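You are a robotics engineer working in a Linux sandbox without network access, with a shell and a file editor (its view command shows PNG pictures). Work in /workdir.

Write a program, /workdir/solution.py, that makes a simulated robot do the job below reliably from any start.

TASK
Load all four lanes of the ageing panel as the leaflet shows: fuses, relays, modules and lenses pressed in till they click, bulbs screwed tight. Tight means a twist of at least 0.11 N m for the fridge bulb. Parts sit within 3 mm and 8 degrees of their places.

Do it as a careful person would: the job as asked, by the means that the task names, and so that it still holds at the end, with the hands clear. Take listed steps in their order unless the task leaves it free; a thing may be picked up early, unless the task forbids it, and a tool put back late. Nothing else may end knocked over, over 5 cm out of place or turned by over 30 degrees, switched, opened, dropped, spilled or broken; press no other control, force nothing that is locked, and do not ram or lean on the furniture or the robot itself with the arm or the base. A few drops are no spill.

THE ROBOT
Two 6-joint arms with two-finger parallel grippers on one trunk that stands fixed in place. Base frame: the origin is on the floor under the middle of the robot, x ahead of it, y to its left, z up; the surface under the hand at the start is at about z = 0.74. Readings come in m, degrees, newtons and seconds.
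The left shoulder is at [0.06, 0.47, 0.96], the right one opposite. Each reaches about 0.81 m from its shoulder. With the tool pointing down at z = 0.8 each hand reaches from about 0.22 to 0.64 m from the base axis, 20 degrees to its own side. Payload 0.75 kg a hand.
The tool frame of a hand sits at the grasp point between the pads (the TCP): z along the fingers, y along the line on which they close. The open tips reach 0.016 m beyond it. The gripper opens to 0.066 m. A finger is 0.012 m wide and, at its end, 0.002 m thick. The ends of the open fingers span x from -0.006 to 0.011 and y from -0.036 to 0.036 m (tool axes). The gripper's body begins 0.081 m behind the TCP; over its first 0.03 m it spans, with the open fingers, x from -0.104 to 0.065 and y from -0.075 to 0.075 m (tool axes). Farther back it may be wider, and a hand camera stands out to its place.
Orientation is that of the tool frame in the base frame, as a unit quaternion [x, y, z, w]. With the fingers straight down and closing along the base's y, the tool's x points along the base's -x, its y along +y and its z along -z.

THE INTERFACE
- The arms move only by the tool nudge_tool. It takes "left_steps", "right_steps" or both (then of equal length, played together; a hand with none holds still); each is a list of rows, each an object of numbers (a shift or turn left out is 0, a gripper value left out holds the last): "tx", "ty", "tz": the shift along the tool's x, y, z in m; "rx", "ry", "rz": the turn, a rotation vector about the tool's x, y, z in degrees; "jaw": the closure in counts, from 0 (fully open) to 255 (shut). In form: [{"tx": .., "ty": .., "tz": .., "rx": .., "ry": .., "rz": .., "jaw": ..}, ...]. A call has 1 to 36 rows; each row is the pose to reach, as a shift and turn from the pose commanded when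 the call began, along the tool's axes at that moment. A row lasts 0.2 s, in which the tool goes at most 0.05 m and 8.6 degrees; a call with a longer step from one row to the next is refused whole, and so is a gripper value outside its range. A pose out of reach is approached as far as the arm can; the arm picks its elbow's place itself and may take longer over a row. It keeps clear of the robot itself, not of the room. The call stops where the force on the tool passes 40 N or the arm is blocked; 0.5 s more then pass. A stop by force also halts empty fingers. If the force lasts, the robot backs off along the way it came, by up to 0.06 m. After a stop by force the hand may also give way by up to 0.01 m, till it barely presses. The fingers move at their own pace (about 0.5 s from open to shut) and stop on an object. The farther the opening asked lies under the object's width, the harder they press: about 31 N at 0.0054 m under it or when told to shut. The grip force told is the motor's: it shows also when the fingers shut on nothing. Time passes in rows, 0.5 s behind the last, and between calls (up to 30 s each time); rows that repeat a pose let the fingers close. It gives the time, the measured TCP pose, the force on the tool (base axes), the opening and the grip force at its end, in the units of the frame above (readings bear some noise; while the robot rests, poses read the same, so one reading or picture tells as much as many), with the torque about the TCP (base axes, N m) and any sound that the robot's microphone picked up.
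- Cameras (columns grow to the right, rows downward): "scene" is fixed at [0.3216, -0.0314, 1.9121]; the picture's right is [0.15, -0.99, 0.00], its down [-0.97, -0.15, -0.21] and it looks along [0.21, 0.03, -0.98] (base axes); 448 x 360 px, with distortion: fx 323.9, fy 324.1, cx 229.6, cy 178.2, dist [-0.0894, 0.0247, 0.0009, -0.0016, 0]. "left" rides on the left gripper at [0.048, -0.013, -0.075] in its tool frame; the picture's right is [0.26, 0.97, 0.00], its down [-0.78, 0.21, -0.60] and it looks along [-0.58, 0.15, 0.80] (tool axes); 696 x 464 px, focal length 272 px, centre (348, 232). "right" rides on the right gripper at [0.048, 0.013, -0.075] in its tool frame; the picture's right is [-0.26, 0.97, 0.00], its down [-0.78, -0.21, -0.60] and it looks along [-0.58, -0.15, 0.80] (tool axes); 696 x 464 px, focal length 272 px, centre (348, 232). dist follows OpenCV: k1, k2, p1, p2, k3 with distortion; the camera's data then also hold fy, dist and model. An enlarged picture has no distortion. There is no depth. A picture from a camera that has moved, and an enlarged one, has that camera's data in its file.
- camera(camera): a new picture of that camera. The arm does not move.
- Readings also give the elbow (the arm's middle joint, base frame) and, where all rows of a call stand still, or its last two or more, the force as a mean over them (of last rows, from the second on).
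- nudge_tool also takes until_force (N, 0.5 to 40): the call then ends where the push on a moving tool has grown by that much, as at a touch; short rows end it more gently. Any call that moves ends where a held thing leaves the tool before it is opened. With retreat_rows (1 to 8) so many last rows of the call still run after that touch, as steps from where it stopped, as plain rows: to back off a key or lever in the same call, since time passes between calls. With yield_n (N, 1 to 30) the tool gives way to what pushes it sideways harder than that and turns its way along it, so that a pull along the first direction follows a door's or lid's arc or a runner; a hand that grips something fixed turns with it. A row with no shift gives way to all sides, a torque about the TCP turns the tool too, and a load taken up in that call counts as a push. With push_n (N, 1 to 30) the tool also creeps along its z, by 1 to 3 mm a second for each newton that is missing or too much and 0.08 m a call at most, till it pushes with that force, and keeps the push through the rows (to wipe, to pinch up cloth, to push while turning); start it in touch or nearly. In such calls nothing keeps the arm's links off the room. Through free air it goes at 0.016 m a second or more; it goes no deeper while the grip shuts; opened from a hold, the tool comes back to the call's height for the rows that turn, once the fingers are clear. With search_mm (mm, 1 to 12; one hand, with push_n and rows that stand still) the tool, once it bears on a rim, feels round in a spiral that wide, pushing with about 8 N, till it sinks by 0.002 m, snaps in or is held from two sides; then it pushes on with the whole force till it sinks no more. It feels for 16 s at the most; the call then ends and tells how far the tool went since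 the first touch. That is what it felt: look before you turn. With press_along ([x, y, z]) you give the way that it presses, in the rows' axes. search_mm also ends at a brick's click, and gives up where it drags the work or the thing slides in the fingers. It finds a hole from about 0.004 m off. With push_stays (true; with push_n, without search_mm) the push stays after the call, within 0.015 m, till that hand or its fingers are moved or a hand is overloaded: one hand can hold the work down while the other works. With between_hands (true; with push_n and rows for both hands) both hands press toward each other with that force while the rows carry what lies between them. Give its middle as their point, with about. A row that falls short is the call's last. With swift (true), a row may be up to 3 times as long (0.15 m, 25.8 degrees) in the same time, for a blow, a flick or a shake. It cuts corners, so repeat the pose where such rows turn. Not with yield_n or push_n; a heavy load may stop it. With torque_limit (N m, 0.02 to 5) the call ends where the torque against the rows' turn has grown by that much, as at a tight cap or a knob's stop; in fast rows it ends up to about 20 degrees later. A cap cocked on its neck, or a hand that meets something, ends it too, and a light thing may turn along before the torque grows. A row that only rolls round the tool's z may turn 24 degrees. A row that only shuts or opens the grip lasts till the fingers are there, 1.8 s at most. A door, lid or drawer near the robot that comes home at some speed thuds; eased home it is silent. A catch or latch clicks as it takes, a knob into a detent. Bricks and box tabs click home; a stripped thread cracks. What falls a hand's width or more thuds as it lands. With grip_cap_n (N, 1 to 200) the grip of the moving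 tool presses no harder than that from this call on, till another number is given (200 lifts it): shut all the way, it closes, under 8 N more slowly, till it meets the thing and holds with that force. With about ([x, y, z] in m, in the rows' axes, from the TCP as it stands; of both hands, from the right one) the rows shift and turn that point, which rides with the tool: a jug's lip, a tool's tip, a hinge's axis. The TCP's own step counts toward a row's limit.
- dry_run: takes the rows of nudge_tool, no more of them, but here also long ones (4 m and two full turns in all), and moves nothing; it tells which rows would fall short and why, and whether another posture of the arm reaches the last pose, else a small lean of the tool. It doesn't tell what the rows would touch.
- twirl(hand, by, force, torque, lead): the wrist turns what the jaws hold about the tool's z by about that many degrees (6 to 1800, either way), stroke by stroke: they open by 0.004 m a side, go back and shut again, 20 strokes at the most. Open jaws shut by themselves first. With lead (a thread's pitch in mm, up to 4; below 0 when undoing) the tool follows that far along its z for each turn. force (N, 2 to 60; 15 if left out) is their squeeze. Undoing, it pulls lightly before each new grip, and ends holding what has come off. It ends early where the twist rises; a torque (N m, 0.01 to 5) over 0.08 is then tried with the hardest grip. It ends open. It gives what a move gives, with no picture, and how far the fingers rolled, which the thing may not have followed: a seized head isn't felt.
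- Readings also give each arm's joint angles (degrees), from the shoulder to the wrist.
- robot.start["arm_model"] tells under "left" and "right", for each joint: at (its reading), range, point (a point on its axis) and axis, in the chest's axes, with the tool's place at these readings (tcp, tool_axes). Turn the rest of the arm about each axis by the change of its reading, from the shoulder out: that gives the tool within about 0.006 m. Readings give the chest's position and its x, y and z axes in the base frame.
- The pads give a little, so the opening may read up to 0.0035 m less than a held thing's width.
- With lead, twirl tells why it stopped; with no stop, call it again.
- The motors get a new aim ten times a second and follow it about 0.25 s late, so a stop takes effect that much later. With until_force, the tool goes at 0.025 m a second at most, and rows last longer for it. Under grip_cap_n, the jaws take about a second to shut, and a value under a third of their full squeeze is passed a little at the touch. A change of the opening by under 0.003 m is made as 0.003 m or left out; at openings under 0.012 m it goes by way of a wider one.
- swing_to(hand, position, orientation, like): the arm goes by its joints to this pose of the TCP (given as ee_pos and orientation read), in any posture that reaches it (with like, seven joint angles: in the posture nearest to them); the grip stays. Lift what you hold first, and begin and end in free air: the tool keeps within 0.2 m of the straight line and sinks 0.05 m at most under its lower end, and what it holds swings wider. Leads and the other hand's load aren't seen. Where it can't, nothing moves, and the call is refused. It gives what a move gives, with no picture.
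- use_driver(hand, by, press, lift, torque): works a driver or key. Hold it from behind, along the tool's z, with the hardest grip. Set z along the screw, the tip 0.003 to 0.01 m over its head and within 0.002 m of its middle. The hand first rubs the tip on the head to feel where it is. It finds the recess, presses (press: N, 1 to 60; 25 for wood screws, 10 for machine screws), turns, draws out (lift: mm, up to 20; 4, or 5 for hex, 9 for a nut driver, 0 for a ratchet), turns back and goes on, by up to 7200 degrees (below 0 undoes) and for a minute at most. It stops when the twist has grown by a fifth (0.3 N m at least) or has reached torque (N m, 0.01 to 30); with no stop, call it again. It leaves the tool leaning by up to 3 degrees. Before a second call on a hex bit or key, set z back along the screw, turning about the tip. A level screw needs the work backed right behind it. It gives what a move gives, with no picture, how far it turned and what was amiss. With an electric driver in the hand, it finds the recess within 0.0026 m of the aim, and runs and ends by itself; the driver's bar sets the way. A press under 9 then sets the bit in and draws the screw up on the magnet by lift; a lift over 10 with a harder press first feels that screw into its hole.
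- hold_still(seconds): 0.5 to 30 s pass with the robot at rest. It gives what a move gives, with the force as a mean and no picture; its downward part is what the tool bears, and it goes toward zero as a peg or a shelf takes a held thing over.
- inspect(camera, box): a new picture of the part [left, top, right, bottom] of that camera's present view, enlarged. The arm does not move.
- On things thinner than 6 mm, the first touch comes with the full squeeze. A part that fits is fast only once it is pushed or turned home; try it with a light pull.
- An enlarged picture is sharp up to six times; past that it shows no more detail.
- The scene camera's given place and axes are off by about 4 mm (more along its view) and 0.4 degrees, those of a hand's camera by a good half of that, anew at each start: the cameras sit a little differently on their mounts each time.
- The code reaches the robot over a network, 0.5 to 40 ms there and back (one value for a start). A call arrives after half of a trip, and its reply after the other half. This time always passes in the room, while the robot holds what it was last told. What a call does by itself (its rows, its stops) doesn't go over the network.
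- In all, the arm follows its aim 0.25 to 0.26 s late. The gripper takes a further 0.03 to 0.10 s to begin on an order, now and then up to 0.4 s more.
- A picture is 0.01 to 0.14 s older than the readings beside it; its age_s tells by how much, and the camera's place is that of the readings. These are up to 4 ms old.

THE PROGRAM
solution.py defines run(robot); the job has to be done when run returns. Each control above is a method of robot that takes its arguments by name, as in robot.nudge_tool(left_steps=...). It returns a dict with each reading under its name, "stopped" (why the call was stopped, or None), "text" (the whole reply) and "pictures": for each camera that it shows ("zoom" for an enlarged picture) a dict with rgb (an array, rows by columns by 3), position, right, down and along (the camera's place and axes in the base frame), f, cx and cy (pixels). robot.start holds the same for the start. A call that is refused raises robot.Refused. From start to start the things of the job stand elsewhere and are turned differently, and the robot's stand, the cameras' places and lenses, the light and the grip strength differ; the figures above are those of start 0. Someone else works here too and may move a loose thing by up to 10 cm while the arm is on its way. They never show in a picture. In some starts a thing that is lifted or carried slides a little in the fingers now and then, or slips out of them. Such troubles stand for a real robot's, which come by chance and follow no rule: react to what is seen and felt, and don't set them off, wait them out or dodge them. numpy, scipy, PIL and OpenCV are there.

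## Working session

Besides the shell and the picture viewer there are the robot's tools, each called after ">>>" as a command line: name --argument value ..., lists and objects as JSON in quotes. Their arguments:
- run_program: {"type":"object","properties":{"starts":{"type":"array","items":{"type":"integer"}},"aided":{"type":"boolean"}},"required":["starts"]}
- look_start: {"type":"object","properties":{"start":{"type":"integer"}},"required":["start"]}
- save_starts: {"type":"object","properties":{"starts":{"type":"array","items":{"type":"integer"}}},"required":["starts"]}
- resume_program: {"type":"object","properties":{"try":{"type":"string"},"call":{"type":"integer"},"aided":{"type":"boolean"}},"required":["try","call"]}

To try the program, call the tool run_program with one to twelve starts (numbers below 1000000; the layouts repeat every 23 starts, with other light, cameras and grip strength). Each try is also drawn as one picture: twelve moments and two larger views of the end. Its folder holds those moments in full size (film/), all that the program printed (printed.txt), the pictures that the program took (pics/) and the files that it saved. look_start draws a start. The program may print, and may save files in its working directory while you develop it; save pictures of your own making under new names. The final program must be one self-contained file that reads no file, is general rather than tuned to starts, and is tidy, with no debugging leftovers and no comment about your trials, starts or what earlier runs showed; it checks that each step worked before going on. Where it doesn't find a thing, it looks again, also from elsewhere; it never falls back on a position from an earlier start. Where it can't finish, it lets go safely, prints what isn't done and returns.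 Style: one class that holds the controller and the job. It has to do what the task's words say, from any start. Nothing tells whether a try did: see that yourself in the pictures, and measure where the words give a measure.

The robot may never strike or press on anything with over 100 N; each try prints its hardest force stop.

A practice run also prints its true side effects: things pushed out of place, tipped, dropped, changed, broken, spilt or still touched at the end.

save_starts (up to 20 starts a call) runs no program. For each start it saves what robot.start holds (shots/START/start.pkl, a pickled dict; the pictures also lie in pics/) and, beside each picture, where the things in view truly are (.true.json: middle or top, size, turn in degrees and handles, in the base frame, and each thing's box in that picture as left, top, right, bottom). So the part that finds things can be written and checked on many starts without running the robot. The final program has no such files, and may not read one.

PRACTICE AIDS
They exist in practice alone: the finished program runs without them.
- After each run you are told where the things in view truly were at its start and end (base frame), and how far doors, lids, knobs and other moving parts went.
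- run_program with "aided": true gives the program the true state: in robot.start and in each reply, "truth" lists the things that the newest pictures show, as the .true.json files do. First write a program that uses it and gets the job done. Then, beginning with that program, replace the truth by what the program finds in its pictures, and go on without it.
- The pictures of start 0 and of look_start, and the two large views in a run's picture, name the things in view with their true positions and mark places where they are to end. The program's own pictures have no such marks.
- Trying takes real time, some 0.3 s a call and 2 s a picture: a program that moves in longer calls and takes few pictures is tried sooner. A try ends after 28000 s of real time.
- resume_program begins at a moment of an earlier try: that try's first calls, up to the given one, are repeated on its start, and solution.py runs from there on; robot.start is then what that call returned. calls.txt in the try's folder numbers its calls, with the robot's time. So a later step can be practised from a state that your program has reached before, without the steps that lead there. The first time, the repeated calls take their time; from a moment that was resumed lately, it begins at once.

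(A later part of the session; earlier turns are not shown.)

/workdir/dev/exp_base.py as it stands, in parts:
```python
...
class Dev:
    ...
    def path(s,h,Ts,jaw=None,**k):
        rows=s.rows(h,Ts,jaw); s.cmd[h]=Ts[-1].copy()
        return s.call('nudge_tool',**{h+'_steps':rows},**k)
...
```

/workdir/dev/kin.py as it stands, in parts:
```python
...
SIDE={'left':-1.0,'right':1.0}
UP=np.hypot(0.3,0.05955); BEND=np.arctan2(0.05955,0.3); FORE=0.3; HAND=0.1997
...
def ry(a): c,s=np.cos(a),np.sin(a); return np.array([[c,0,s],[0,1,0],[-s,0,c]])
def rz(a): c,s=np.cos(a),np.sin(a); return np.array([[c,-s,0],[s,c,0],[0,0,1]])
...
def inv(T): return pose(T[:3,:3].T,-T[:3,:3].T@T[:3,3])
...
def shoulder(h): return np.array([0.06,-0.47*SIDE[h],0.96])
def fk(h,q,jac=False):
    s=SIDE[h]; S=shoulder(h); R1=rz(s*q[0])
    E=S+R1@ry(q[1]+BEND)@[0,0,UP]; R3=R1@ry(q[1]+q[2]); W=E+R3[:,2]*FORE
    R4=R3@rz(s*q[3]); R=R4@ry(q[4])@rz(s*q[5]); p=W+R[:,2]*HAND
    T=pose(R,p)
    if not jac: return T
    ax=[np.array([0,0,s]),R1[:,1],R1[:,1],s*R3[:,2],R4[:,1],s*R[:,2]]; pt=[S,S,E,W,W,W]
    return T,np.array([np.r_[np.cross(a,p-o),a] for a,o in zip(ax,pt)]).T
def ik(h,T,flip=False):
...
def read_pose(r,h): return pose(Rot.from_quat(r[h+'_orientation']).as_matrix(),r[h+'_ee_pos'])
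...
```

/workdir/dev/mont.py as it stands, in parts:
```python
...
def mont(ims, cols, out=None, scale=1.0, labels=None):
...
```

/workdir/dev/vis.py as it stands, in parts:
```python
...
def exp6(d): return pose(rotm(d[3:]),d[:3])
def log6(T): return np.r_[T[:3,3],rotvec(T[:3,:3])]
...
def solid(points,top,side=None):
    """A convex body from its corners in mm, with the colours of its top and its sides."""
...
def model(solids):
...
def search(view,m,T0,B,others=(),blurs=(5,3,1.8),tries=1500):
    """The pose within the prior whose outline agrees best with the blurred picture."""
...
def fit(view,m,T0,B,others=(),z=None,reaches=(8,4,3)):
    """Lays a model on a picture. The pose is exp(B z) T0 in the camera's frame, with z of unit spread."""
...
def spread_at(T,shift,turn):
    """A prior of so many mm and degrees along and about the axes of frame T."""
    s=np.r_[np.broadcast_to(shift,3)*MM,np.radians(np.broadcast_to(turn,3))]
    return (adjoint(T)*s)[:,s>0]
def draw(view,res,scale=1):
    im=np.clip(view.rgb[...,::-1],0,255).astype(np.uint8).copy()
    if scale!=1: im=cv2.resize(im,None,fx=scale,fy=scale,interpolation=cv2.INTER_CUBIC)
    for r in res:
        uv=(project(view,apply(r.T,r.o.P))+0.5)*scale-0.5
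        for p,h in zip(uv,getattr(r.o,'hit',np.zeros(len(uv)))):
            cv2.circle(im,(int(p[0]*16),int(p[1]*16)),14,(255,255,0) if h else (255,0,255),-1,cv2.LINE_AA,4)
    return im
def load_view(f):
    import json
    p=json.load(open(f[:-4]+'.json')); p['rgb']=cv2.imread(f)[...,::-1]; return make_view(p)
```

```bash
cd /workdir; cat dev/ba.py dev/ba2.py dev/ba3.py dev/ba4.py dev/e3.py dev/mont.py; ls runs/007_start0/pics | head -80; cat shots/0/pics/*scene.true.json | head -50
```

```text
import sys; sys.path.insert(0,'dev')
from pm import *; from mont import mont
import glob,os
def pics_of(run):
    L=pickle.load(open(f'{run}/log.pkl','rb')); fs=sorted(glob.glob(f'{run}/pics/*.png'))[3:]
    out=[]; last=None; k=0
    for name,kw,r,cmd,ps in L:
        if 'left_ee_pos' in r: last=r
        if ps: out.append((kw['camera'],name,fs[k],last,cmd)); k+=1
    assert k==len(fs)
    return out
def dark_mask(v): return None
if __name__=='__main__':
    p=dict(PP); M=panel_model(p); V=[]
    for run in ('runs/008_start0','runs/008_start5','runs/008_start10'):
        ps=pics_of(run); v=load_view(ps[0][2]); P0=pose(None,[0.535,-0.1,0.762]); T0=inv(v.T)@P0
        B=spread_at(T0,(10,10,1),(0.1,0.1,0.5)); r=fit(v,M,T0,B,z=search(v,M,T0,B)); P0=v.T@r.T; print(run,r.share,log6(P0))
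        for cam,name,f,rd,cmd in ps[4:-6]:
            v=load_view(f); T0=inv(v.T)@P0; B=spread_at(pose(None,[0,0,0.09]),6,3)
            r=fit(v,M,T0,B,z=search(v,M,T0,B))
            V.append(Record(run=run,cam=cam,f=f,rd=rd,cmd=cmd,T=r.T,share=r.share,P0=P0))
        print(np.round([x.share for x in V if x.run==run],2))
    pickle.dump(V,open('dev/views.pkl','wb'))
import sys; sys.path.insert(0,'dev')
from pm import *; from mont import mont
def refine(points_fn,p,free,V,iters=5,others=lambda x:(),prior=None,reach=(5,3)):
    for it in range(iters):
        S=points_fn(p); M=model([solid(*s) for s in S]); off=np.cumsum([0]+[len(s[0]) for s in S]); base=np.vstack([s[0] for s in S])
        D=[]
        for k in free:
            q=dict(p); q[k]+=0.01; D.append((np.vstack([s[0] for s in points_fn(q)])-base)/0.01*MM)
        D=np.array(D); H=np.eye(len(free))*4; g=np.zeros(len(free)); sh=[]
        for x in V:
            v=load_view(x.f); B=prior(x) if prior else spread_at(pose(None,[0,0,0.09]),3,1.5)
            r=fit(v,M,x.T,B,others(x),reaches=reach); x.T=r.T; x.share=r.share; x.info=r.info; sh.append(r.share)
            if r.share<0.3: continue
            o=outline(v,M,r.T,others(x),spacing=3); at,w=edge_marks(v,o,6); width=2.0 if it<iters-2 else 0.8
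            w=w*np.exp(-0.5*(at/width)**2); w/=w.sum(1,keepdims=True)+0.15; W=w.sum(1); res=(w*at).sum(1)/(W+1e-9)
            J=edge_jacobian(v,o,r.T); dP=D[:,off[o.own[:,0]]+o.own[:,1]]*(1-o.t)[:,None]+D[:,off[o.own[:,0]]+o.own[:,2]]*o.t[:,None]
            K=np.einsum('kni,ni->nk',dP,J[:,:3]@r.T[:3,:3]); J=J@B
            A=np.linalg.inv(J.T@(J*W[:,None])+1e-3*np.eye(J.shape[1])); C=K.T@(J*W[:,None])
            H+=K.T@(K*W[:,None])-C@A@C.T; g+=K.T@(W*res)-C@A@J.T@(W*res)
        dp=np.linalg.solve(H,g)
        for k,d in zip(free,dp): p[k]+=d*(1.3 if it<iters-2 else 1)
        print(it,np.mean(sh).round(3),np.abs(dp).max().round(2),free[np.abs(dp).argmax()])
    print({k:round(float(v),2) for k,v in p.items()})
    return p
if __name__=='__main__':
    V=pickle.load(open('dev/views.pkl','rb')); p=dict(PP); p.update(sz=24)
    free=[k for k in p if k not in('lampx',)]
    p=refine(panel_points,p,free,V[::2],8); p=refine(panel_points,p,free,V,2)
    pickle.dump(V,open('dev/views2.pkl','wb')); pickle.dump(p,open('dev/pp.pkl','wb'))
import sys; sys.path.insert(0,'dev')
from ba2 import *
MOUNT={'right':exp6(np.array([0.048,0.013,-0.0753,-0.449,-0.5815,1.7595])),'left':exp6(np.array([0.048,-0.013,-0.0753,-0.544,-0.417,1.264]))}
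def refine2(points_fn,p,free,V,iters,width=2.0,damp=1.0):
    for it in range(iters):
        H=np.eye(len(free))*damp; g=np.zeros(len(free)); sh=[]; cache={}
        for x in V:
            if x.arg not in cache:
                S=points_fn(p,*x.arg); M=model([solid(*s) for s in S]); off=np.cumsum([0]+[len(s[0]) for s in S]); base=np.vstack([s[0] for s in S]); D=[]
                for k in free:
                    q=dict(p); q[k]+=0.01; D.append((np.vstack([s[0] for s in points_fn(q,*x.arg)])-base)/0.01*MM)
                cache[x.arg]=M,off,np.array(D)
            M,off,D=cache[x.arg]; v=x.v or load_view(x.f); oth=getattr(x,'others',())
            r=fit(v,M,x.T0,x.B,oth,z=x.z,reaches=(6,3)); x.T=r.T; x.z=r.z; x.share=r.share; sh.append(r.share)
            if r.share<0.25: continue
            o=outline(v,M,r.T,oth,spacing=3); at,w=edge_marks(v,o,8)
            w=w*np.exp(-0.5*(at/width)**2); w/=w.sum(1,keepdims=True)+0.15; W=w.sum(1); res=(w*at).sum(1)/(W+1e-9); W=W*min(1,60/len(W))/0.13
            J=edge_jacobian(v,o,r.T); dP=D[:,off[o.own[:,0]]+o.own[:,1]]*(1-o.t)[:,None]+D[:,off[o.own[:,0]]+o.own[:,2]]*o.t[:,None]
            K=np.einsum('kni,ni->nk',dP,J[:,:3]@r.T[:3,:3]); J=J@x.B
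            A=np.linalg.inv(J.T@(J*W[:,None])+np.eye(J.shape[1])); C=K.T@(J*W[:,None])
            H+=K.T@(K*W[:,None])-C@A@C.T; g+=K.T@(W*res)-C@A@(J.T@(W*res)-r.z)
        dp=np.linalg.solve(H,g)
        for k,d in zip(free,dp): p[k]+=d
    print(np.mean(sh).round(3),np.abs(dp).max().round(2),free[np.abs(dp).argmax()],{k:round(float(v),2) for k,v in p.items()})
    return p
if __name__=='__main__':
    V=[]; p=dict(FP); M=finger_model(p,66.1)
    for i in range(40):
        for c in MOUNT:
            f=f'shots/{i}/pics/000_{c}.png'; v=load_view(f); T0=inv(MOUNT[c]); B=spread_at(MOUNT[c]@inv(MOUNT[c]),1.5,0.15)
            V.append(Record(f=f,v=None,T0=T0,B=B,z=search(v,M,T0,B,blurs=(3,1.8),tries=500),c=c,arg=(66.1,)))
    for w in (4,3,2,1): p=refine2(finger_points,p,list(p),V,3,w)
    for c in MOUNT:
        E=np.array([np.r_[inv(x.T)[:3,3]-MOUNT[c][:3,3],rotvec(inv(x.T)[:3,:3]@MOUNT[c][:3,:3].T)] for x in V if x.c==c])*[1e3,1e3,1e3,57.3,57.3,57.3]
        print(c,E.mean(0),E.std(0))
    pickle.dump(p,open('dev/fp.pkl','wb'))
    ims=[]; T=None
    for f,w in (('058',66.1),('060',49),('062',33.1),('065',15.9)):
        v=load_view(f'runs/007_start0/pics/{f}_left.png'); M=finger_model(p,w); r=fit(v,M,V[1].T,spread_at(np.eye(4),1,0)); print(w,r.z,r.share); v.rgb=v.rgb*1.5; ims.append(draw(v,[r]))
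    mont(ims,2,'v/a.png')
import sys; sys.path.insert(0,'dev')
from ba3 import *
p={'x0': 10.32, 'x1': 17.91, 'zt': -1.73, 'zu': -2.56, 't0': 0.73, 'x2': -9.77, 'x3': 26.68, 't1': 13.31, 'zm': -45.9, 'lean': 7.52, 'x4': 34.05, 'gap': -9.95, 'tw': 1.32, 'ax': 0, 'az': 0, 'yo': 0}
for P,a,b in finger_points(p,66.1)[:2]:
    print((((P-[48.4,0,-73.3])*1.28+[48,-33.05,-75.3])).round(1).tolist())
def run(robot):
    d=Dev(robot); rng=np.random.default_rng(int(robot.start['left_ee_pos'][0]*1e4))
    park={'left':tool([0.3,0.45,1.0]),'right':tool([0.3,-0.45,1.0])}
    for h in park: d.swing(h,park[h])
    p=robot.start['pictures']['scene']
    R=np.array([p['right'],p['down'],p['along']])
    for P,hh in (([0.535,-0.1,0.76],0.2),([0.6,0.22,0.76],0.2),([0.43,0.18,0.76],0.22),([0.55,-0.42,0.76],0.25)):
        c=R@(np.array(P)-p['position']); u,v=c[:2]/c[2]*p['f']+[p['cx'],p['cy']]; w=hh/c[2]*p['f']
        d.call('inspect',camera='scene',box=[int(max(0,u-w)),int(max(0,v-w*.8)),int(min(448,u+w)),int(min(360,v+w*.8))])
    corners=np.array([(x,y,z) for x in(-0.104,0.065) for y in(-0.075,0.075) for z in(-0.081,-0.13)])
    for h in ('right','left'):
        n=0
        while n<(26 if h=='right' else 20):
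            T=tool([rng.uniform(0.36,0.62),rng.uniform(-0.33,0.05) if h=='right' else rng.uniform(-0.08,0.15),rng.uniform(0.825,0.92)],SIDE[h]*rng.uniform(-30,100),rng.uniform(0,55))
            q=ik(h,T)
            if q is None or q[2]<np.radians(25) or (q<LO+.1).any() or (q>HI-.1).any() or q[4]<0.25: continue
            if (corners@T[:3,:3].T+T[:3,3])[:,2].min()<0.83: continue
            cam=T[:3,3]+T[:3,:3]@[0.048,0,-0.075]; a=T[:3,:3]@[-0.4,0,0.92]
            if a[2]>-0.25: continue
            hit=cam+a*(0.76-cam[2])/a[2]
            if abs(hit[0]-0.535)>0.13 or abs(hit[1]+0.1)>0.17: continue
            up=lambda T: pose(T[:3,:3],[T[0,3],T[1,3],max(T[2,3]+0.03,0.9)])
            if ik(h,up(T)) is None: continue
            try: d.swing(h,up(T))
            except robot.Refused as e: print('ref',e); d.cmd[h]=read_pose(d.r,h); continue
            d.move(h,T,hold=2); d.call('camera',camera=h); n+=1
            if n%3==0:
                d.move(h,pose(T[:3,:3],T[:3,3]+[0,0,0.025]),hold=2); d.call('camera',camera=h)
            d.move(h,up(T),hold=0)
        d.swing(h,park[h])
    d.swing('right',tool([0.42,-0.05,0.95],90,0))
    for yaw in (90,0,-90):
        d.swing('right',tool([0.42,-0.12,0.98],yaw,0))
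        T=tool([0.42,0.13,1.03],-90,45)
        d.swing('left',T); d.call('camera',camera='left'); d.call('inspect',camera='left',box=[174,116,522,348])
    save()
import sys, cv2, numpy as np
def mont(ims, cols, out=None, scale=1.0, labels=None):
    h=max(i.shape[0] for i in ims); w=max(i.shape[1] for i in ims)
    rows=(len(ims)+cols-1)//cols
    M=np.zeros((rows*h,cols*w,3),np.uint8)
    for k,i in enumerate(ims):
        i=i.copy()
        if i.ndim==2: i=cv2.cvtColor(i,cv2.COLOR_GRAY2BGR)
        if labels: cv2.putText(i,str(labels[k]),(4,16),cv2.FONT_HERSHEY_SIMPLEX,0.5,(0,0,255),1)
        M[k//cols*h:k//cols*h+i.shape[0],k%cols*w:k%cols*w+i.shape[1]]=i
    if scale!=1: M=cv2.resize(M,None,fx=scale,fy=scale,interpolation=cv2.INTER_AREA if scale<1 else cv2.INTER_CUBIC)
    if out: cv2.imwrite(out,M)
    return M
if __name__=='__main__':
    out=sys.argv[1]; cols=int(sys.argv[2]); sc=float(sys.argv[3])
    mont([cv2.imread(f) for f in sys.argv[4:]],cols,out,sc,[f.split('/')[-1][:-4] for f in sys.argv[4:]])
000_left.json
000_left.png
000_right.json
000_right.png
000_scene.json
000_scene.png
003_zoom.json
003_zoom.png
004_zoom.json
004_zoom.png
005_zoom.json
005_zoom.png
006_zoom.json
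006_zoom.png
007_zoom.json
007_zoom.png
011_right.json
011_right.png
012_zoom.json
012_zoom.png
013_zoom.json
013_zoom.png
018_right.json
018_right.png
019_zoom.json
019_zoom.png
020_zoom.json
020_zoom.png
025_right.json
025_right.png
026_zoom.json
026_zoom.png
027_zoom.json
027_zoom.png
032_right.json
032_right.png
033_zoom.json
033_zoom.png
034_zoom.json
034_zoom.png
038_right.json
038_right.png
039_zoom.json
039_zoom.png
042_right.json
042_right.png
043_zoom.json
043_zoom.png
046_left.json
046_left.png
047_zoom.json
047_zoom.png
050_left.json
050_left.png
051_zoom.json
051_zoom.png
053_left.json
053_left.png
054_zoom.json
054_zoom.png
058_left.json
058_left.png
060_left.json
060_left.png
062_left.json
062_left.png
065_left.json
065_left.png
067_left.json
067_left.png
{"time_s": 0.0, "things": [{"name": "banded fuse", "centre": [0.544, 0.303, 0.753], "size": [0.051, 0.014, 0.014], "yaw": 12.0, "tilt": 9, "foot_top_z": [0.745, 0.761], "box": [148, 167, 152, 181]}, {"name": "banded fuse", "centre": [0.556, 0.247, 0.753], "size": [0.051, 0.014, 0.014], "yaw": 12.0, "tilt": 9, "foot_top_z": [0.745, 0.761], "box": [163, 166, 168, 180]}, {"name": "banded fuse", "centre": [0.567, 0.192, 0.753], "size": [0.051, 0.014, 0.014], "yaw": 12.0, "tilt": 9, "foot_top_z": [0.745, 0.761], "box": [179, 165, 182, 179]}, {"name": "banded fuse", "centre": [0.579, 0.133, 0.753], "size": [0.051, 0.014, 0.014], "yaw": 12.0, "tilt": 9, "foot_top_z": [0.745, 0.761], "box": [195, 164, 199, 178]}, {"name": "blue relay", "centre": [0.349, 0.263, 0.758], "size": [0.028, 0.022, 0.036], "yaw": -117.0, "tilt": 0, "foot_top_z": [0.74, 0.776]}, {"name": "black relay", "centre": [0.361, 0.069, 0.758], "size": [0.028, 0.022, 0.036], "yaw": -86.0, "tilt": 0, "foot_top_z": [0.74, 0.776], "box": [199, 229, 209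, 237]}, {"name": "black relay", "centre": [0.352, 0.02, 0.758], "size": [0.028, 0.022, 0.036], "yaw": -123.0, "tilt": 0, "foot_top_z": [0.74, 0.776], "box": [212, 232, 222, 243]}, {"name": "blue relay", "centre": [0.471, 0.199, 0.758], "size": [0.028, 0.022, 0.036], "yaw": -109.0, "tilt": 0, "foot_top_z": [0.74, 0.776], "box": [168, 192, 179, 202]}, {"name": "chip module", "centre": [0.446, -0.334, 0.746], "size": [0.026, 0.044, 0.013], "yaw": -121.0, "tilt": 0, "foot_top_z": [0.74, 0.753], "box": [312, 219, 325, 233]}, {"name": "chip module", "centre": [0.511, -0.371, 0.746], "size": [0.026, 0.044, 0.013], "yaw": -100.0, "tilt": 0, "foot_top_z": [0.74, 0.753], "box": [325, 203, 335, 217]}, {"name": "chip module", "centre": [0.393, -0.405, 0.746], "size": [0.026, 0.044, 0.013], "yaw": -88.0, "tilt": 0, "foot_top_z": [0.74, 0.753], "box": [332, 237, 341, 251]}, {"name": "chip module", "centre": [0.421, -0.515, 0.746], "size": [0.026, 0.044, 0.013], "yaw": -80.0, "tilt": 0, "foot_top_z": [0.74, 0.753], "box": [362, 234, 372, 247]}, {"name": "clear lens", "centre": [0.584, -0.338, 0.751], "size": [0.036, 0.054, 0.023], "yaw": -86.0, "tilt": 0, "foot_top_z": [0.74, 0.763], "box": [317, 181, 329, 197]}, {"name": "orange lens", "centre": [0.683, -0.37, 0.751], "size": [0.036, 0.054, 0.023], "yaw": -106.0, "tilt": 0, "foot_top_z": [0.74, 0.763], "box": [327, 156, 342, 174]}, {"name": "clear lens", "centre": [0.587, -0.444, 0.751], "size": [0.036, 0.054, 0.023], "yaw": -91.0, "tilt": 0, "foot_top_z": [0.74, 0.763], "box": [345, 184, 358, 201]}, {"name": "orange lens", "centre": [0.662, -0.528, 0.751], "size": [0.036, 0.054, 0.023], "yaw": -76.0, "tilt": 0, "foot_top_z": [0.74, 0.763], "box": [368, 168, 382, 184]}]}
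```

View /workdir/start0/pics/000_scene.png

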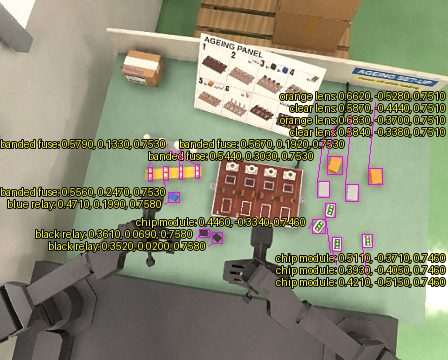

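```bash
cd /workdir; cat >> dev/pm.py <<'E'

FA=[[-0.7,-0.1,15.2],[-0.7,0.8,15.2],[9,0.4,16.3],[9,1.3,16.3],[-20.8,5.5,-40.2],[-20.8,22.5,-40.2],[20.4,8.2,-40.2],[20.4,25.3,-40.2],[-26.5,7.1,-55.7],[-26.5,24.1,-55.7],[23.6,10.4,-55.7],[23.6,27.4,-55.7]]
FB=[[-14,7.9,-55.7],[-14,24.9,-55.7],[-14,9.8,-71.1],[-14,26.9,-71.1],[20.2,8.1,-39.1],[20.2,25.1,-39.1],[29.6,10,-49.3],[29.6,27,-49.3],[29.6,11.4,-60.8],[29.6,28.4,-60.8],[14.2,11.7,-71.1],[14.2,28.7,-71.1]]
def fingers(width):
    return model([solid((np.array(P)+[0,width/2,0])*[1,s,1],(38,40,40),(38,40,40)) for s in (1,-1) for P in (FA,FB)])
MOUNT={'right':exp6(np.array([0.048,0.013,-0.0753,-0.449,-0.5815,1.7595])),'left':exp6(np.array([0.048,-0.013,-0.0753,-0.544,-0.417,1.264]))}
E
cat > dev/t8.py <<'E'
import sys; sys.path.insert(0,'dev')
from pm import *; from mont import mont
ims=[]
for f,w in (('058',66.1),('060',49),('062',33.1),('065',15.9)):
    v=load_view(f'runs/007_start0/pics/{f}_left.png'); M=fingers(w); T0=inv(MOUNT['left']); B=spread_at(np.eye(4),1.5,0.15)
    r=fit(v,M,T0,B,z=search(v,M,T0,B,blurs=(3,1.8),tries=500)); print(w,(inv(r.T)[:3,3]-MOUNT['left'][:3,3])*1e3,r.share); v.rgb=v.rgb*1.5; ims.append(draw(v,[r]))
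mont(ims,2,'v/a.png')
E
python3 dev/t8.py; python3 dev/mont.py v/b.png 3 0.7 runs/007_start0/pics/{039,043,047,051,054,013}_zoom.png
```

```text
66.1 [-1.591   1.0352  3.118 ] 0.6658986175115207
49 [-1.6831  1.0422  3.5568] 0.7013888888888888
33.1 [-1.7188  0.9398  3.3043] 0.6506849315068494
15.9 [-1.3683  0.8024  2.8313] 0.5902004454342984
```

View /workdir/v/a.png

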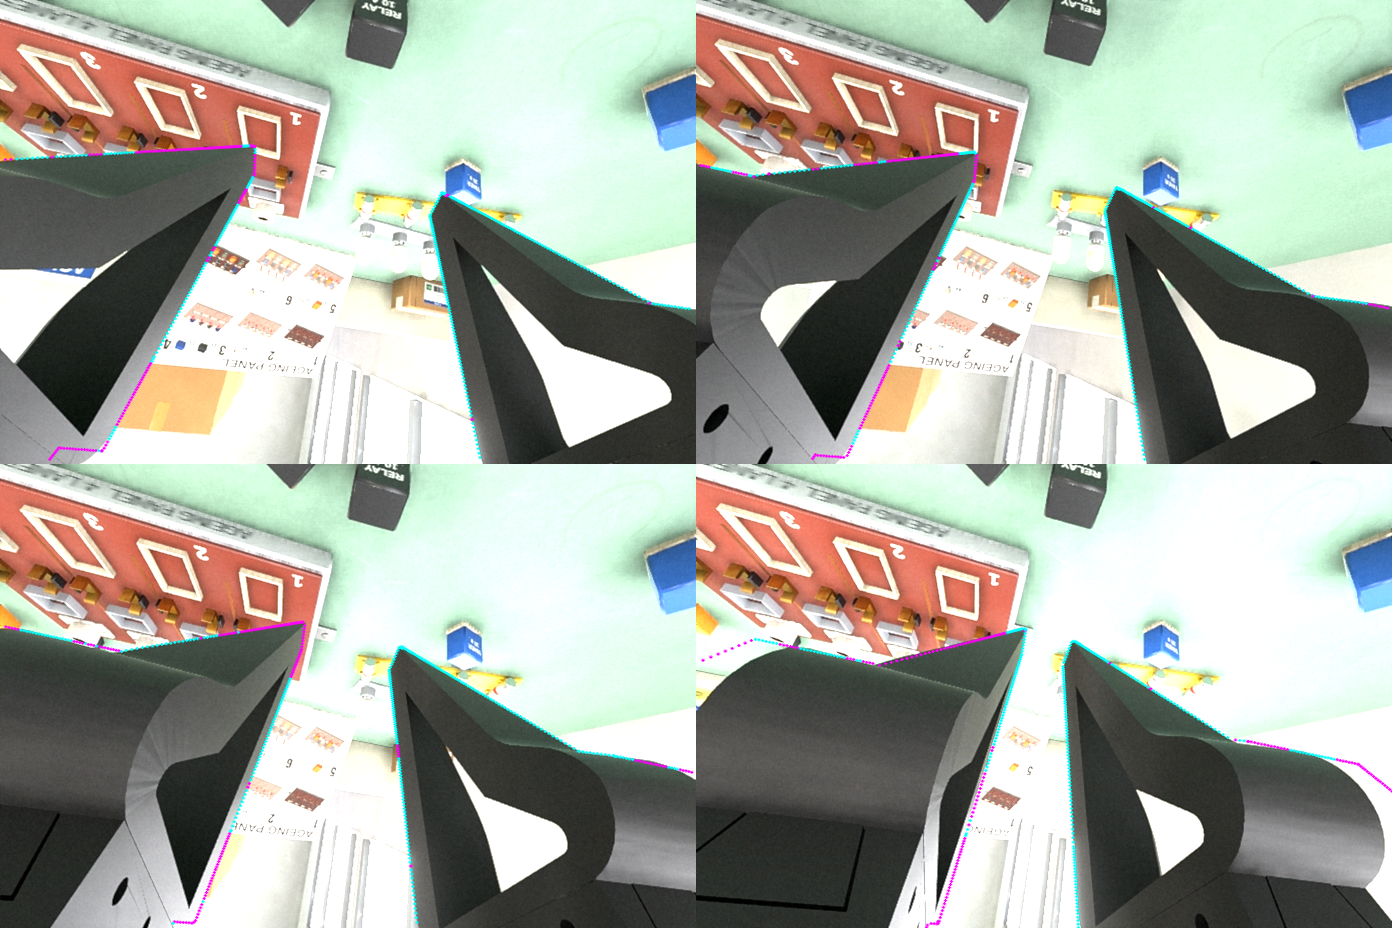

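View /workdir/v/b.png

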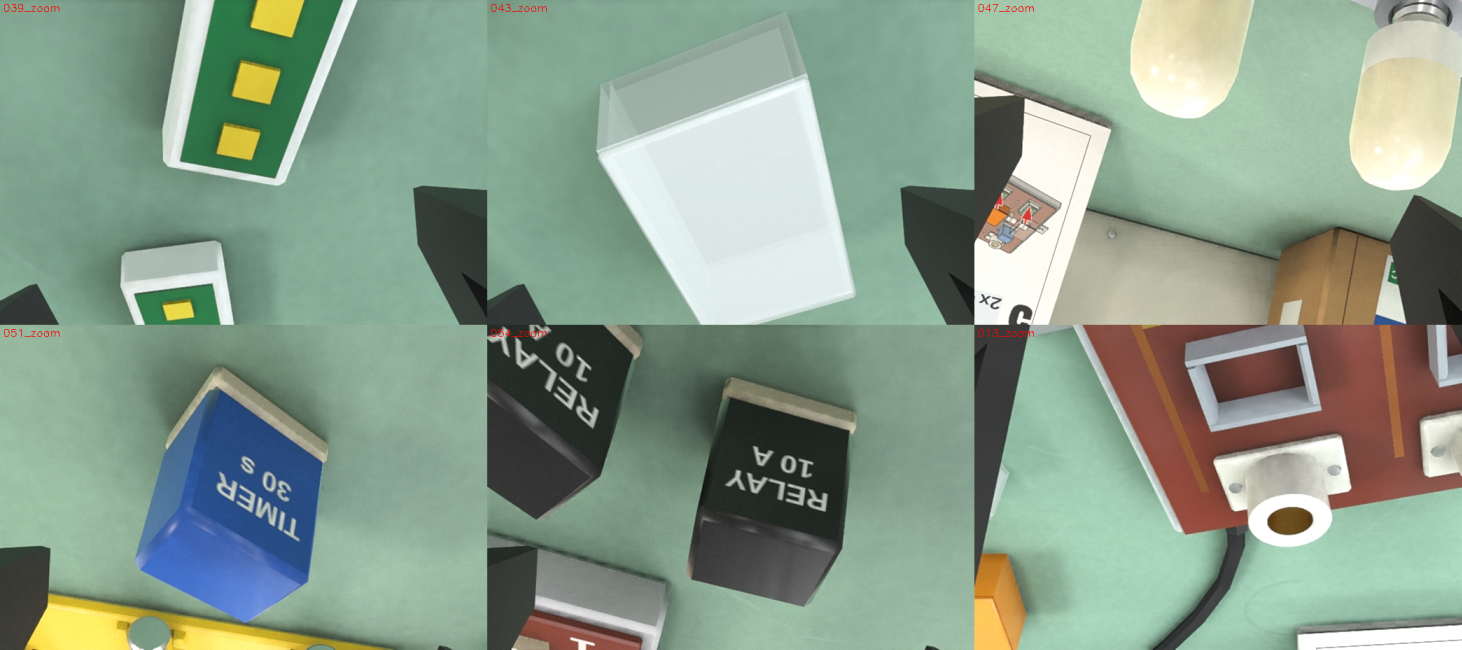

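```bash
cd /workdir; cat > dev/cal1.py <<'E'
import sys; sys.path.insert(0,'dev')
from pm import *
from scipy.optimize import least_squares
V=pickle.load(open('dev/views3.pkl','rb'))
def grav(h,q):
    # gravity torque on joints by point masses
    s=SIDE[h]; S=shoulder(h); R1=rz(s*q[0]); E=S+R1@ry(q[1]+BEND)@[0,0,UP]; R3=R1@ry(q[1]+q[2]); W=E+R3[:,2]*FORE
    T,J=fk(h,q,True); ax=J[3:].T; pts=[S,S,E,W,W,W]
    masses=[(0.8,S+0.7*(E-S),1),(0.32,E+0.35*(W-E),2),(0.41,E+0.85*(W-E),3),(0.11,W+T[:3,2]*0.045,4),(0.6,W+T[:3,2]*0.11-T[:3,0]*0.005,5)]
    return np.array([sum(np.cross(p-pts[j],[0,0,-9.81*m])@ax[j] for m,p,k in masses if k>=j) for j in range(6)])
def run(mode):
  for rn in sorted({x.run for x in V}):
    for h in ('right','left'):
        X=[x for x in V if x.run==rn and x.cam==h and x.share>0.55]
        for x in X:
            x.q=ik(h,read_pose(x.rd,h)); x.g=grav(h,x.q); x.qc=ik(h,x.cmd[h])
            w,U=np.linalg.eigh(x.info); x.L=(U*np.sqrt(1/(1/np.maximum(w,1e-6)+0.0002**2))).T
        P0=X[0].P0
        def pred(p,x):
            dq=p[12:18].copy()
            if 'g' in mode: dq+=p[18:24]*x.g
            if 's' in mode: dq+=p[24:30]*np.tanh(x.g/0.05)
            if 'k' in mode: dq+=p[30:36]*(x.q-X[0].q)
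            if 'e' in mode: dq+=p[36:42]*(x.q-x.qc)
            return inv(fk(h,x.q+dq)@MOUNT[h]@exp6(p[6:12]))@P0@exp6(p[:6])
        sig=np.r_[[.004]*3,[.001,.001,.01],[.002]*3,[.003]*3,[.03]*6,[.02]*6,[.01]*6,[.03]*6,[.3]*6]
        def res(p): return np.r_[np.concatenate([x.L@log6(x.T@inv(pred(p,x))) for x in X]),p/sig]
        r=least_squares(res,np.zeros(len(sig)),x_scale=sig,loss='soft_l1',f_scale=3); p=r.x
        E=[]
        for x in X:
            D=MOUNT[h]@pred(p,x)@inv(x.T)@inv(MOUNT[h]); E.append(log6(D)*[1e3,1e3,1e3,57.3,57.3,57.3])
        E=np.array(E); print(mode,rn[-7:],h,len(X),'rms',np.sqrt((E**2).mean(0)).round(2),'cost',round(r.cost))
        if len(sys.argv)>2:
            print('   panel',(p[:6]*[1e3,1e3,1e3,57.3,57.3,57.3]).round(1),'mount',(p[6:12]*[1e3,1e3,1e3,57.3,57.3,57.3]).round(2)); print('   off',np.degrees(p[12:18]).round(2),'g',np.degrees(p[18:24]).round(2),'s',np.degrees(p[24:30]).round(2),'k',p[30:36].round(3),'e',p[36:42].round(2))
for m in sys.argv[1].split(','): run(m)
E
time python3 dev/cal1.py o,g,gs,gk,ge
```

```text
o _start0 right 34 rms [0.22 0.15 0.28 0.08 0.1  0.06] cost 118
o _start0 left 26 rms [0.25 0.32 0.52 0.13 0.14 0.06] cost 107
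o start10 right 34 rms [0.21 0.25 0.46 0.18 0.09 0.05] cost 126
o start10 left 26 rms [0.25 0.27 0.44 0.08 0.08 0.07] cost 123
o _start5 right 33 rms [0.2  0.2  0.28 0.09 0.08 0.04] cost 109
o _start5 left 26 rms [0.25 0.22 0.43 0.09 0.1  0.08] cost 97
g _start0 right 34 rms [0.21 0.15 0.27 0.08 0.1  0.06] cost 116
g _start0 left 26 rms [0.24 0.33 0.53 0.13 0.13 0.06] cost 106
g start10 right 34 rms [0.2  0.25 0.46 0.18 0.09 0.05] cost 124
g start10 left 26 rms [0.26 0.26 0.38 0.08 0.09 0.07] cost 116
g _start5 right 33 rms [0.2  0.2  0.28 0.09 0.08 0.04] cost 109
g _start5 left 26 rms [0.23 0.2  0.41 0.09 0.1  0.08] cost 92
gs _start0 right 34 rms [0.22 0.16 0.27 0.08 0.1  0.06] cost 115
gs _start0 left 26 rms [0.24 0.32 0.53 0.13 0.13 0.06] cost 104
gs start10 right 34 rms [0.2  0.24 0.46 0.18 0.09 0.05] cost 123
gs start10 left 26 rms [0.26 0.26 0.38 0.08 0.08 0.07] cost 116
gs _start5 right 33 rms [0.2  0.2  0.28 0.09 0.08 0.04] cost 108
gs _start5 left 26 rms [0.22 0.21 0.42 0.09 0.1  0.08] cost 86
gk _start0 right 34 rms [0.21 0.15 0.27 0.08 0.1  0.06] cost 113
gk _start0 left 26 rms [0.23 0.34 0.53 0.12 0.13 0.05] cost 102
gk start10 right 34 rms [0.21 0.23 0.46 0.17 0.09 0.05] cost 122
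gk start10 left 26 rms [0.25 0.27 0.38 0.08 0.08 0.07] cost 115
gk _start5 right 33 rms [0.18 0.2  0.27 0.09 0.07 0.04] cost 103
gk _start5 left 26 rms [0.23 0.21 0.43 0.09 0.1  0.07] cost 78
ge _start0 right 34 rms [0.22 0.16 0.28 0.08 0.1  0.06] cost 115
ge _start0 left 26 rms [0.25 0.32 0.52 0.13 0.13 0.06] cost 105
ge start10 right 34 rms [0.19 0.25 0.47 0.17 0.08 0.05] cost 117
ge start10 left 26 rms [0.25 0.27 0.38 0.08 0.09 0.06] cost 105
ge _start5 right 33 rms [0.2  0.2  0.28 0.08 0.08 0.04] cost 102
ge _start5 left 26 rms [0.23 0.21 0.41 0.09 0.1  0.08] cost 87
real	1m8.326s
user	1m47.882s
sys	0m0.278s
```

```bash
cd /workdir; time OMP_NUM_THREADS=1 python3 dev/cal1.py o,g v
```

```text
o _start0 right 34 rms [0.22 0.15 0.28 0.08 0.1  0.06] cost 118
   panel [-2.3  1.4 -5.5  0.1  0.6 -0.4] mount [ 1.67 -0.29  1.86  0.06  0.28  0.17]
   off [-0.8   0.7   0.31  1.74  0.03 -1.1 ] g [0. 0. 0. 0. 0. 0.] s [0. 0. 0. 0. 0. 0.] k [0. 0. 0. 0. 0. 0.] e [0. 0. 0. 0. 0. 0.]
o _start0 left 26 rms [0.25 0.32 0.52 0.13 0.14 0.06] cost 107
   panel [ 1.5 -0.1  2.6  0.1 -0.3 -0.3] mount [ 0.91  0.26  4.56 -0.   -0.13 -0.11]
   off [-0.33 -0.13 -0.24  1.74 -0.48  0.59] g [0. 0. 0. 0. 0. 0.] s [0. 0. 0. 0. 0. 0.] k [0. 0. 0. 0. 0. 0.] e [0. 0. 0. 0. 0. 0.]
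o start10 right 34 rms [0.21 0.25 0.46 0.18 0.09 0.05] cost 126
   panel [-4.  -1.5  2.8  0.1 -0.1 -0.3] mount [-0.21  2.4  -0.94 -0.09 -0.17 -0.11]
   off [ 0.12  0.21 -0.39 -0.23  1.25  0.71] g [0. 0. 0. 0. 0. 0.] s [0. 0. 0. 0. 0. 0.] k [0. 0. 0. 0. 0. 0.] e [0. 0. 0. 0. 0. 0.]
o start10 left 26 rms [0.25 0.27 0.44 0.08 0.08 0.07] cost 123
   panel [ 3.   0.3  8.4  0.  -0.6 -0.6] mount [-0.76  1.35  0.36 -0.19 -0.07 -0.07]
   off [ 1.28 -0.26 -0.57 -3.74 -0.39  1.62] g [0. 0. 0. 0. 0. 0.] s [0. 0. 0. 0. 0. 0.] k [0. 0. 0. 0. 0. 0.] e [0. 0. 0. 0. 0. 0.]
o _start5 right 33 rms [0.2  0.2  0.28 0.09 0.08 0.04] cost 109
   panel [-8.3 -3.8  0.1  0.2 -0.  -0.4] mount [ 1.36 -0.38  3.06  0.32 -0.12 -0.14]
   off [ 0.76  0.21 -0.12 -3.73 -0.7  -4.35] g [0. 0. 0. 0. 0. 0.] s [0. 0. 0. 0. 0. 0.] k [0. 0. 0. 0. 0. 0.] e [0. 0. 0. 0. 0. 0.]
o _start5 left 26 rms [0.25 0.22 0.43 0.09 0.1  0.08] cost 97
   panel [-9.7  6.3  0.5 -0.1  0.1  0.6] mount [-1.05  1.14 -0.36  0.19  0.07  0.05]
   off [ 0.12 -0.09  0.29 -1.77 -0.41  1.21] g [0. 0. 0. 0. 0. 0.] s [0. 0. 0. 0. 0. 0.] k [0. 0. 0. 0. 0. 0.] e [0. 0. 0. 0. 0. 0.]
g _start0 right 34 rms [0.21 0.15 0.27 0.08 0.1  0.06] cost 116
   panel [-2.4  1.3 -4.9  0.1  0.6 -0.4] mount [ 1.69 -0.26  1.8   0.05  0.28  0.16]
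   off [-0.8   0.56  0.34  1.74  0.03 -1.1 ] g [-0.    0.01  0.01  0.02 -0.    0.03] s [0. 0. 0. 0. 0. 0.] k [0. 0. 0. 0. 0. 0.] e [0. 0. 0. 0. 0. 0.]
g _start0 left 26 rms [0.24 0.33 0.53 0.13 0.13 0.06] cost 106
   panel [ 1.6 -0.2  1.9  0.2 -0.3 -0.4] mount [ 0.88  0.1   4.76 -0.03 -0.13 -0.11]
   off [-0.33 -0.04 -0.17  1.74 -0.5   0.58] g [-0.   -0.   -0.03  0.09  0.1  -0.12] s [0. 0. 0. 0. 0. 0.] k [0. 0. 0. 0. 0. 0.] e [0. 0. 0. 0. 0. 0.]
g start10 right 34 rms [0.2  0.25 0.46 0.18 0.09 0.05] cost 124
   panel [-4.1 -1.6  2.8  0.1 -0.1 -0.3] mount [-0.19  2.49 -1.02 -0.09 -0.17 -0.12]
   off [ 0.12  0.27 -0.48 -0.23  1.26  0.72] g [-0.   -0.01  0.03  0.02 -0.14 -0.07] s [0. 0. 0. 0. 0. 0.] k [0. 0. 0. 0. 0. 0.] e [0. 0. 0. 0. 0. 0.]
g start10 left 26 rms [0.26 0.26 0.38 0.08 0.09 0.07] cost 116
   panel [ 3.3 -0.2  6.5  0.1 -0.6 -0.5] mount [-0.94  1.09  0.57 -0.25 -0.07 -0.06]
   off [ 1.27  0.31 -0.91 -3.73 -0.41  1.62] g [ 0.   -0.04  0.05  0.17  0.06 -0.01] s [0. 0. 0. 0. 0. 0.] k [0. 0. 0. 0. 0. 0.] e [0. 0. 0. 0. 0. 0.]
g _start5 right 33 rms [0.2  0.2  0.28 0.09 0.08 0.04] cost 109
   panel [-8.3 -3.8  0.1  0.2 -0.  -0.4] mount [ 1.37 -0.42  3.11  0.32 -0.12 -0.14]
   off [ 0.76  0.19 -0.1  -3.73 -0.7  -4.35] g [-0.    0.   -0.    0.02  0.06  0.  ] s [0. 0. 0. 0. 0. 0.] k [0. 0. 0. 0. 0. 0.] e [0. 0. 0. 0. 0. 0.]
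g _start5 left 26 rms [0.23 0.2  0.41 0.09 0.1  0.08] cost 92
   panel [-10.    6.6   0.4  -0.1   0.1   0.6] mount [-1.05  1.14 -0.35  0.15  0.07  0.05]
   off [ 0.13 -0.16  0.07 -1.78 -0.42  1.21] g [ 0.    0.    0.1   0.14 -0.1  -0.03] s [0. 0. 0. 0. 0. 0.] k [0. 0. 0. 0. 0. 0.] e [0. 0. 0. 0. 0. 0.]
real	0m26.712s
user	0m26.004s
sys	0m0.107s
```

```bash
cd /workdir; cat > dev/srv1.py <<'E'
import sys; sys.path.insert(0,'dev')
from kin import *
def grav(h,q):
    s=SIDE[h]; S=shoulder(h); R1=rz(s*q[0]); E=S+R1@ry(q[1]+BEND)@[0,0,UP]; R3=R1@ry(q[1]+q[2]); W=E+R3[:,2]*FORE
    T,J=fk(h,q,True); ax=J[3:].T
    g=[0,0,-1]
    # basis: first moments
    return np.array([[np.cross(v,g)@ax[j]*(k>=j) for j in range(6)] for v,k in ((E-S,1),(W-E,2),(T[:3,2]*0.2,4),(T[:3,0]*0.1,5))])
for run in ('008_start0','008_start5','008_start10'):
  L=pickle.load(open(f'runs/{run}/log.pkl','rb'))
  for h in SIDE:
    E=[];TAU=[];G=[]
    for name,kw,r,cmd,ps in L:
        if name=='nudge_tool' and h+'_steps' in kw and h+'_mean force' in r:
            q=ik(h,read_pose(r,h)); qc=ik(h,cmd[h]); T,J=fk(h,q,True)
            TAU.append(J.T@np.r_[r[h+'_mean force'],r[h+'_moment']]); E.append(q-qc); G.append(grav(h,q))
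    E,TAU,G=map(np.array,(E,TAU,G)); print(run,h,len(E))
    for j in range(6):
        A=np.c_[TAU[:,j],G[:,:,j]]; c=np.linalg.lstsq(A,E[:,j],rcond=None)[0]
        print('  j',j,'kp %.1f'%(1/c[0]),'grav',(c[1:]/c[0]).round(1),'res deg %.3f'%np.degrees((E[:,j]-A@c).std()),'tau pct',np.percentile(TAU[:,j],[2,25,50,75,98]).round(2))
print(L[8][2]['text'])
E
python3 dev/srv1.py; python3 - <<'E'
import json,glob
for i in range(0,40,3):
    t=json.load(open(f'/workdir/shots/{i}/pics/000_scene.true.json'))['things']; print(i,{x['foot_top_z'][0] for x in t if 'relay' in x['name']},end='; ')
E
```

```text
008_start0 left 26
  j 0 kp -1219.0 grav [-0. -0. -0. -0.] res deg 0.077 tau pct [-0.36 -0.11 -0.02  0.1   0.38]
  j 1 kp 144.0 grav [ 16.2 -11.   -7.5 -30.1] res deg 0.280 tau pct [-1.68 -1.49 -1.3  -0.88  2.08]
  j 2 kp 181.9 grav [-0.   8.5  2.7 14.3] res deg 0.422 tau pct [-1.55 -1.05 -0.94 -0.39  1.82]
  j 3 kp -43.5 grav [-0.  -0.  -1.3  0.7] res deg 0.356 tau pct [-0.2  -0.03  0.01  0.08  0.19]
  j 4 kp -245.6 grav [-0.  -0.  -3.5  8.1] res deg 0.321 tau pct [-0.9  -0.21 -0.09 -0.01  1.31]
  j 5 kp -10.9 grav [-0.  -0.  -0.  -5.5] res deg 0.385 tau pct [-0.06 -0.01  0.01  0.04  0.07]
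008_start0 right 34
  j 0 kp 234.1 grav [0. 0. 0. 0.] res deg 0.106 tau pct [-0.18 -0.06  0.02  0.07  0.24]
  j 1 kp 111.3 grav [5.  3.3 1.5 1. ] res deg 0.135 tau pct [-1.59 -1.42 -1.23 -0.95  2.13]
  j 2 kp 169.5 grav [ 0.   3.1  3.6 -2.9] res deg 0.251 tau pct [-1.17 -1.04 -1.   -0.83  1.03]
  j 3 kp -69.7 grav [-0.  -0.  -4.3  0.1] res deg 0.182 tau pct [-0.25 -0.08  0.01  0.06  0.25]
  j 4 kp -1137.2 grav [ 0.  -0.  33.8 51.5] res deg 0.304 tau pct [-0.44 -0.17 -0.13 -0.04  0.08]
  j 5 kp -31.7 grav [-0.  -0.  -0.   1.8] res deg 0.244 tau pct [-0.08 -0.04 -0.01  0.04  0.07]
008_start5 left 26
  j 0 kp 4814.2 grav [0. 0. 0. 0.] res deg 0.076 tau pct [-0.33 -0.12  0.03  0.11  0.3 ]
  j 1 kp 130.6 grav [  5.3  -1.2   1.  -16.9] res deg 0.230 tau pct [-1.55 -1.4  -1.27 -0.52  2.29]
  j 2 kp 342.4 grav [ -0.   26.4 -23.8  31.4] res deg 0.354 tau pct [-2.32 -1.02 -0.98 -0.58  1.25]
  j 3 kp -47.0 grav [ 0.  -0.   1.3  4.6] res deg 0.224 tau pct [-0.14 -0.07 -0.02  0.07  0.14]
  j 4 kp 298.6 grav [ 0.   0.  10.8 -1.3] res deg 0.239 tau pct [-1.78 -0.19 -0.13 -0.07  0.52]
  j 5 kp -29.6 grav [-0.  -0.  -0.   8.5] res deg 0.311 tau pct [-0.07 -0.05  0.02  0.04  0.08]
008_start5 right 34
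  j 0 kp 1177.8 grav [0. 0. 0. 0.] res deg 0.110 tau pct [-0.23 -0.14 -0.04  0.06  0.23]
  j 1 kp 132.2 grav [ 8.3  2.5 -0.5  2.5] res deg 0.239 tau pct [-1.54 -1.25 -1.17 -0.85  2.17]
  j 2 kp 113.8 grav [ 0.   0.5  3.1 -8.6] res deg 0.412 tau pct [-1.12 -0.94 -0.88 -0.71  1.2 ]
  j 3 kp -52.9 grav [ 0.  -0.  -1.4  2. ] res deg 0.310 tau pct [-0.25 -0.07  0.01  0.07  0.23]
  j 4 kp 514.7 grav [ -0.    0.   12.  -10.2] res deg 0.357 tau pct [-0.42 -0.17 -0.08 -0.03  0.12]
  j 5 kp -23.3 grav [-0.  -0.  -0.   5.4] res deg 0.405 tau pct [-0.07 -0.02 -0.    0.03  0.06]
008_start10 left 26
  j 0 kp -1921.3 grav [-0. -0. -0. -0.] res deg 0.078 tau pct [-0.34 -0.04  0.    0.07  0.14]
  j 1 kp 136.6 grav [ 8.   0.1  1.4 -6.3] res deg 0.187 tau pct [-1.71 -1.54 -1.43 -1.3   2.4 ]
  j 2 kp 148.8 grav [0.  5.7 0.3 3.4] res deg 0.313 tau pct [-1.41 -1.24 -1.13 -0.89  1.29]
  j 3 kp -60.8 grav [ 0.  -0.   0.   1.7] res deg 0.220 tau pct [-0.28 -0.12 -0.03  0.03  0.17]
  j 4 kp -264.0 grav [ -0.   -0.  -11.1  -0.8] res deg 0.264 tau pct [-0.7  -0.34 -0.19 -0.07  0.21]
  j 5 kp -16.6 grav [-0. -0. -0. -8.] res deg 0.287 tau pct [-0.07 -0.02  0.01  0.03  0.06]
008_start10 right 34
  j 0 kp 832.7 grav [0. 0. 0. 0.] res deg 0.089 tau pct [-0.33 -0.04  0.05  0.12  0.43]
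  j 1 kp 132.2 grav [  3.9   3.4  -7.3 -13.7] res deg 0.293 tau pct [-1.73 -1.34 -1.26 -0.92  2.26]
  j 2 kp 340.9 grav [-0.  17.4  1.9 37.7] res deg 0.342 tau pct [-2.48 -1.19 -0.99 -0.39  1.44]
  j 3 kp -77.6 grav [ 0.  -0.  -0.   3.3] res deg 0.199 tau pct [-0.16 -0.1   0.    0.06  0.16]
  j 4 kp 487.0 grav [  0.    0.    3.9 -23.7] res deg 0.248 tau pct [-2.2  -0.27 -0.18 -0.1   0.62]
  j 5 kp -46.1 grav [ -0.   -0.   -0.  -18.6] res deg 0.278 tau pct [-0.06 -0.03 -0.    0.03  0.08]
taken
0 {0.74}; 3 {0.74}; 6 {0.74}; 9 {0.74}; 12 {0.74}; 15 {0.74}; 18 {0.74}; 21 {0.74}; 24 {0.74}; 27 {0.74}; 30 {0.74}; 33 {0.74}; 36 {0.74}; 39 {0.74}; 
```

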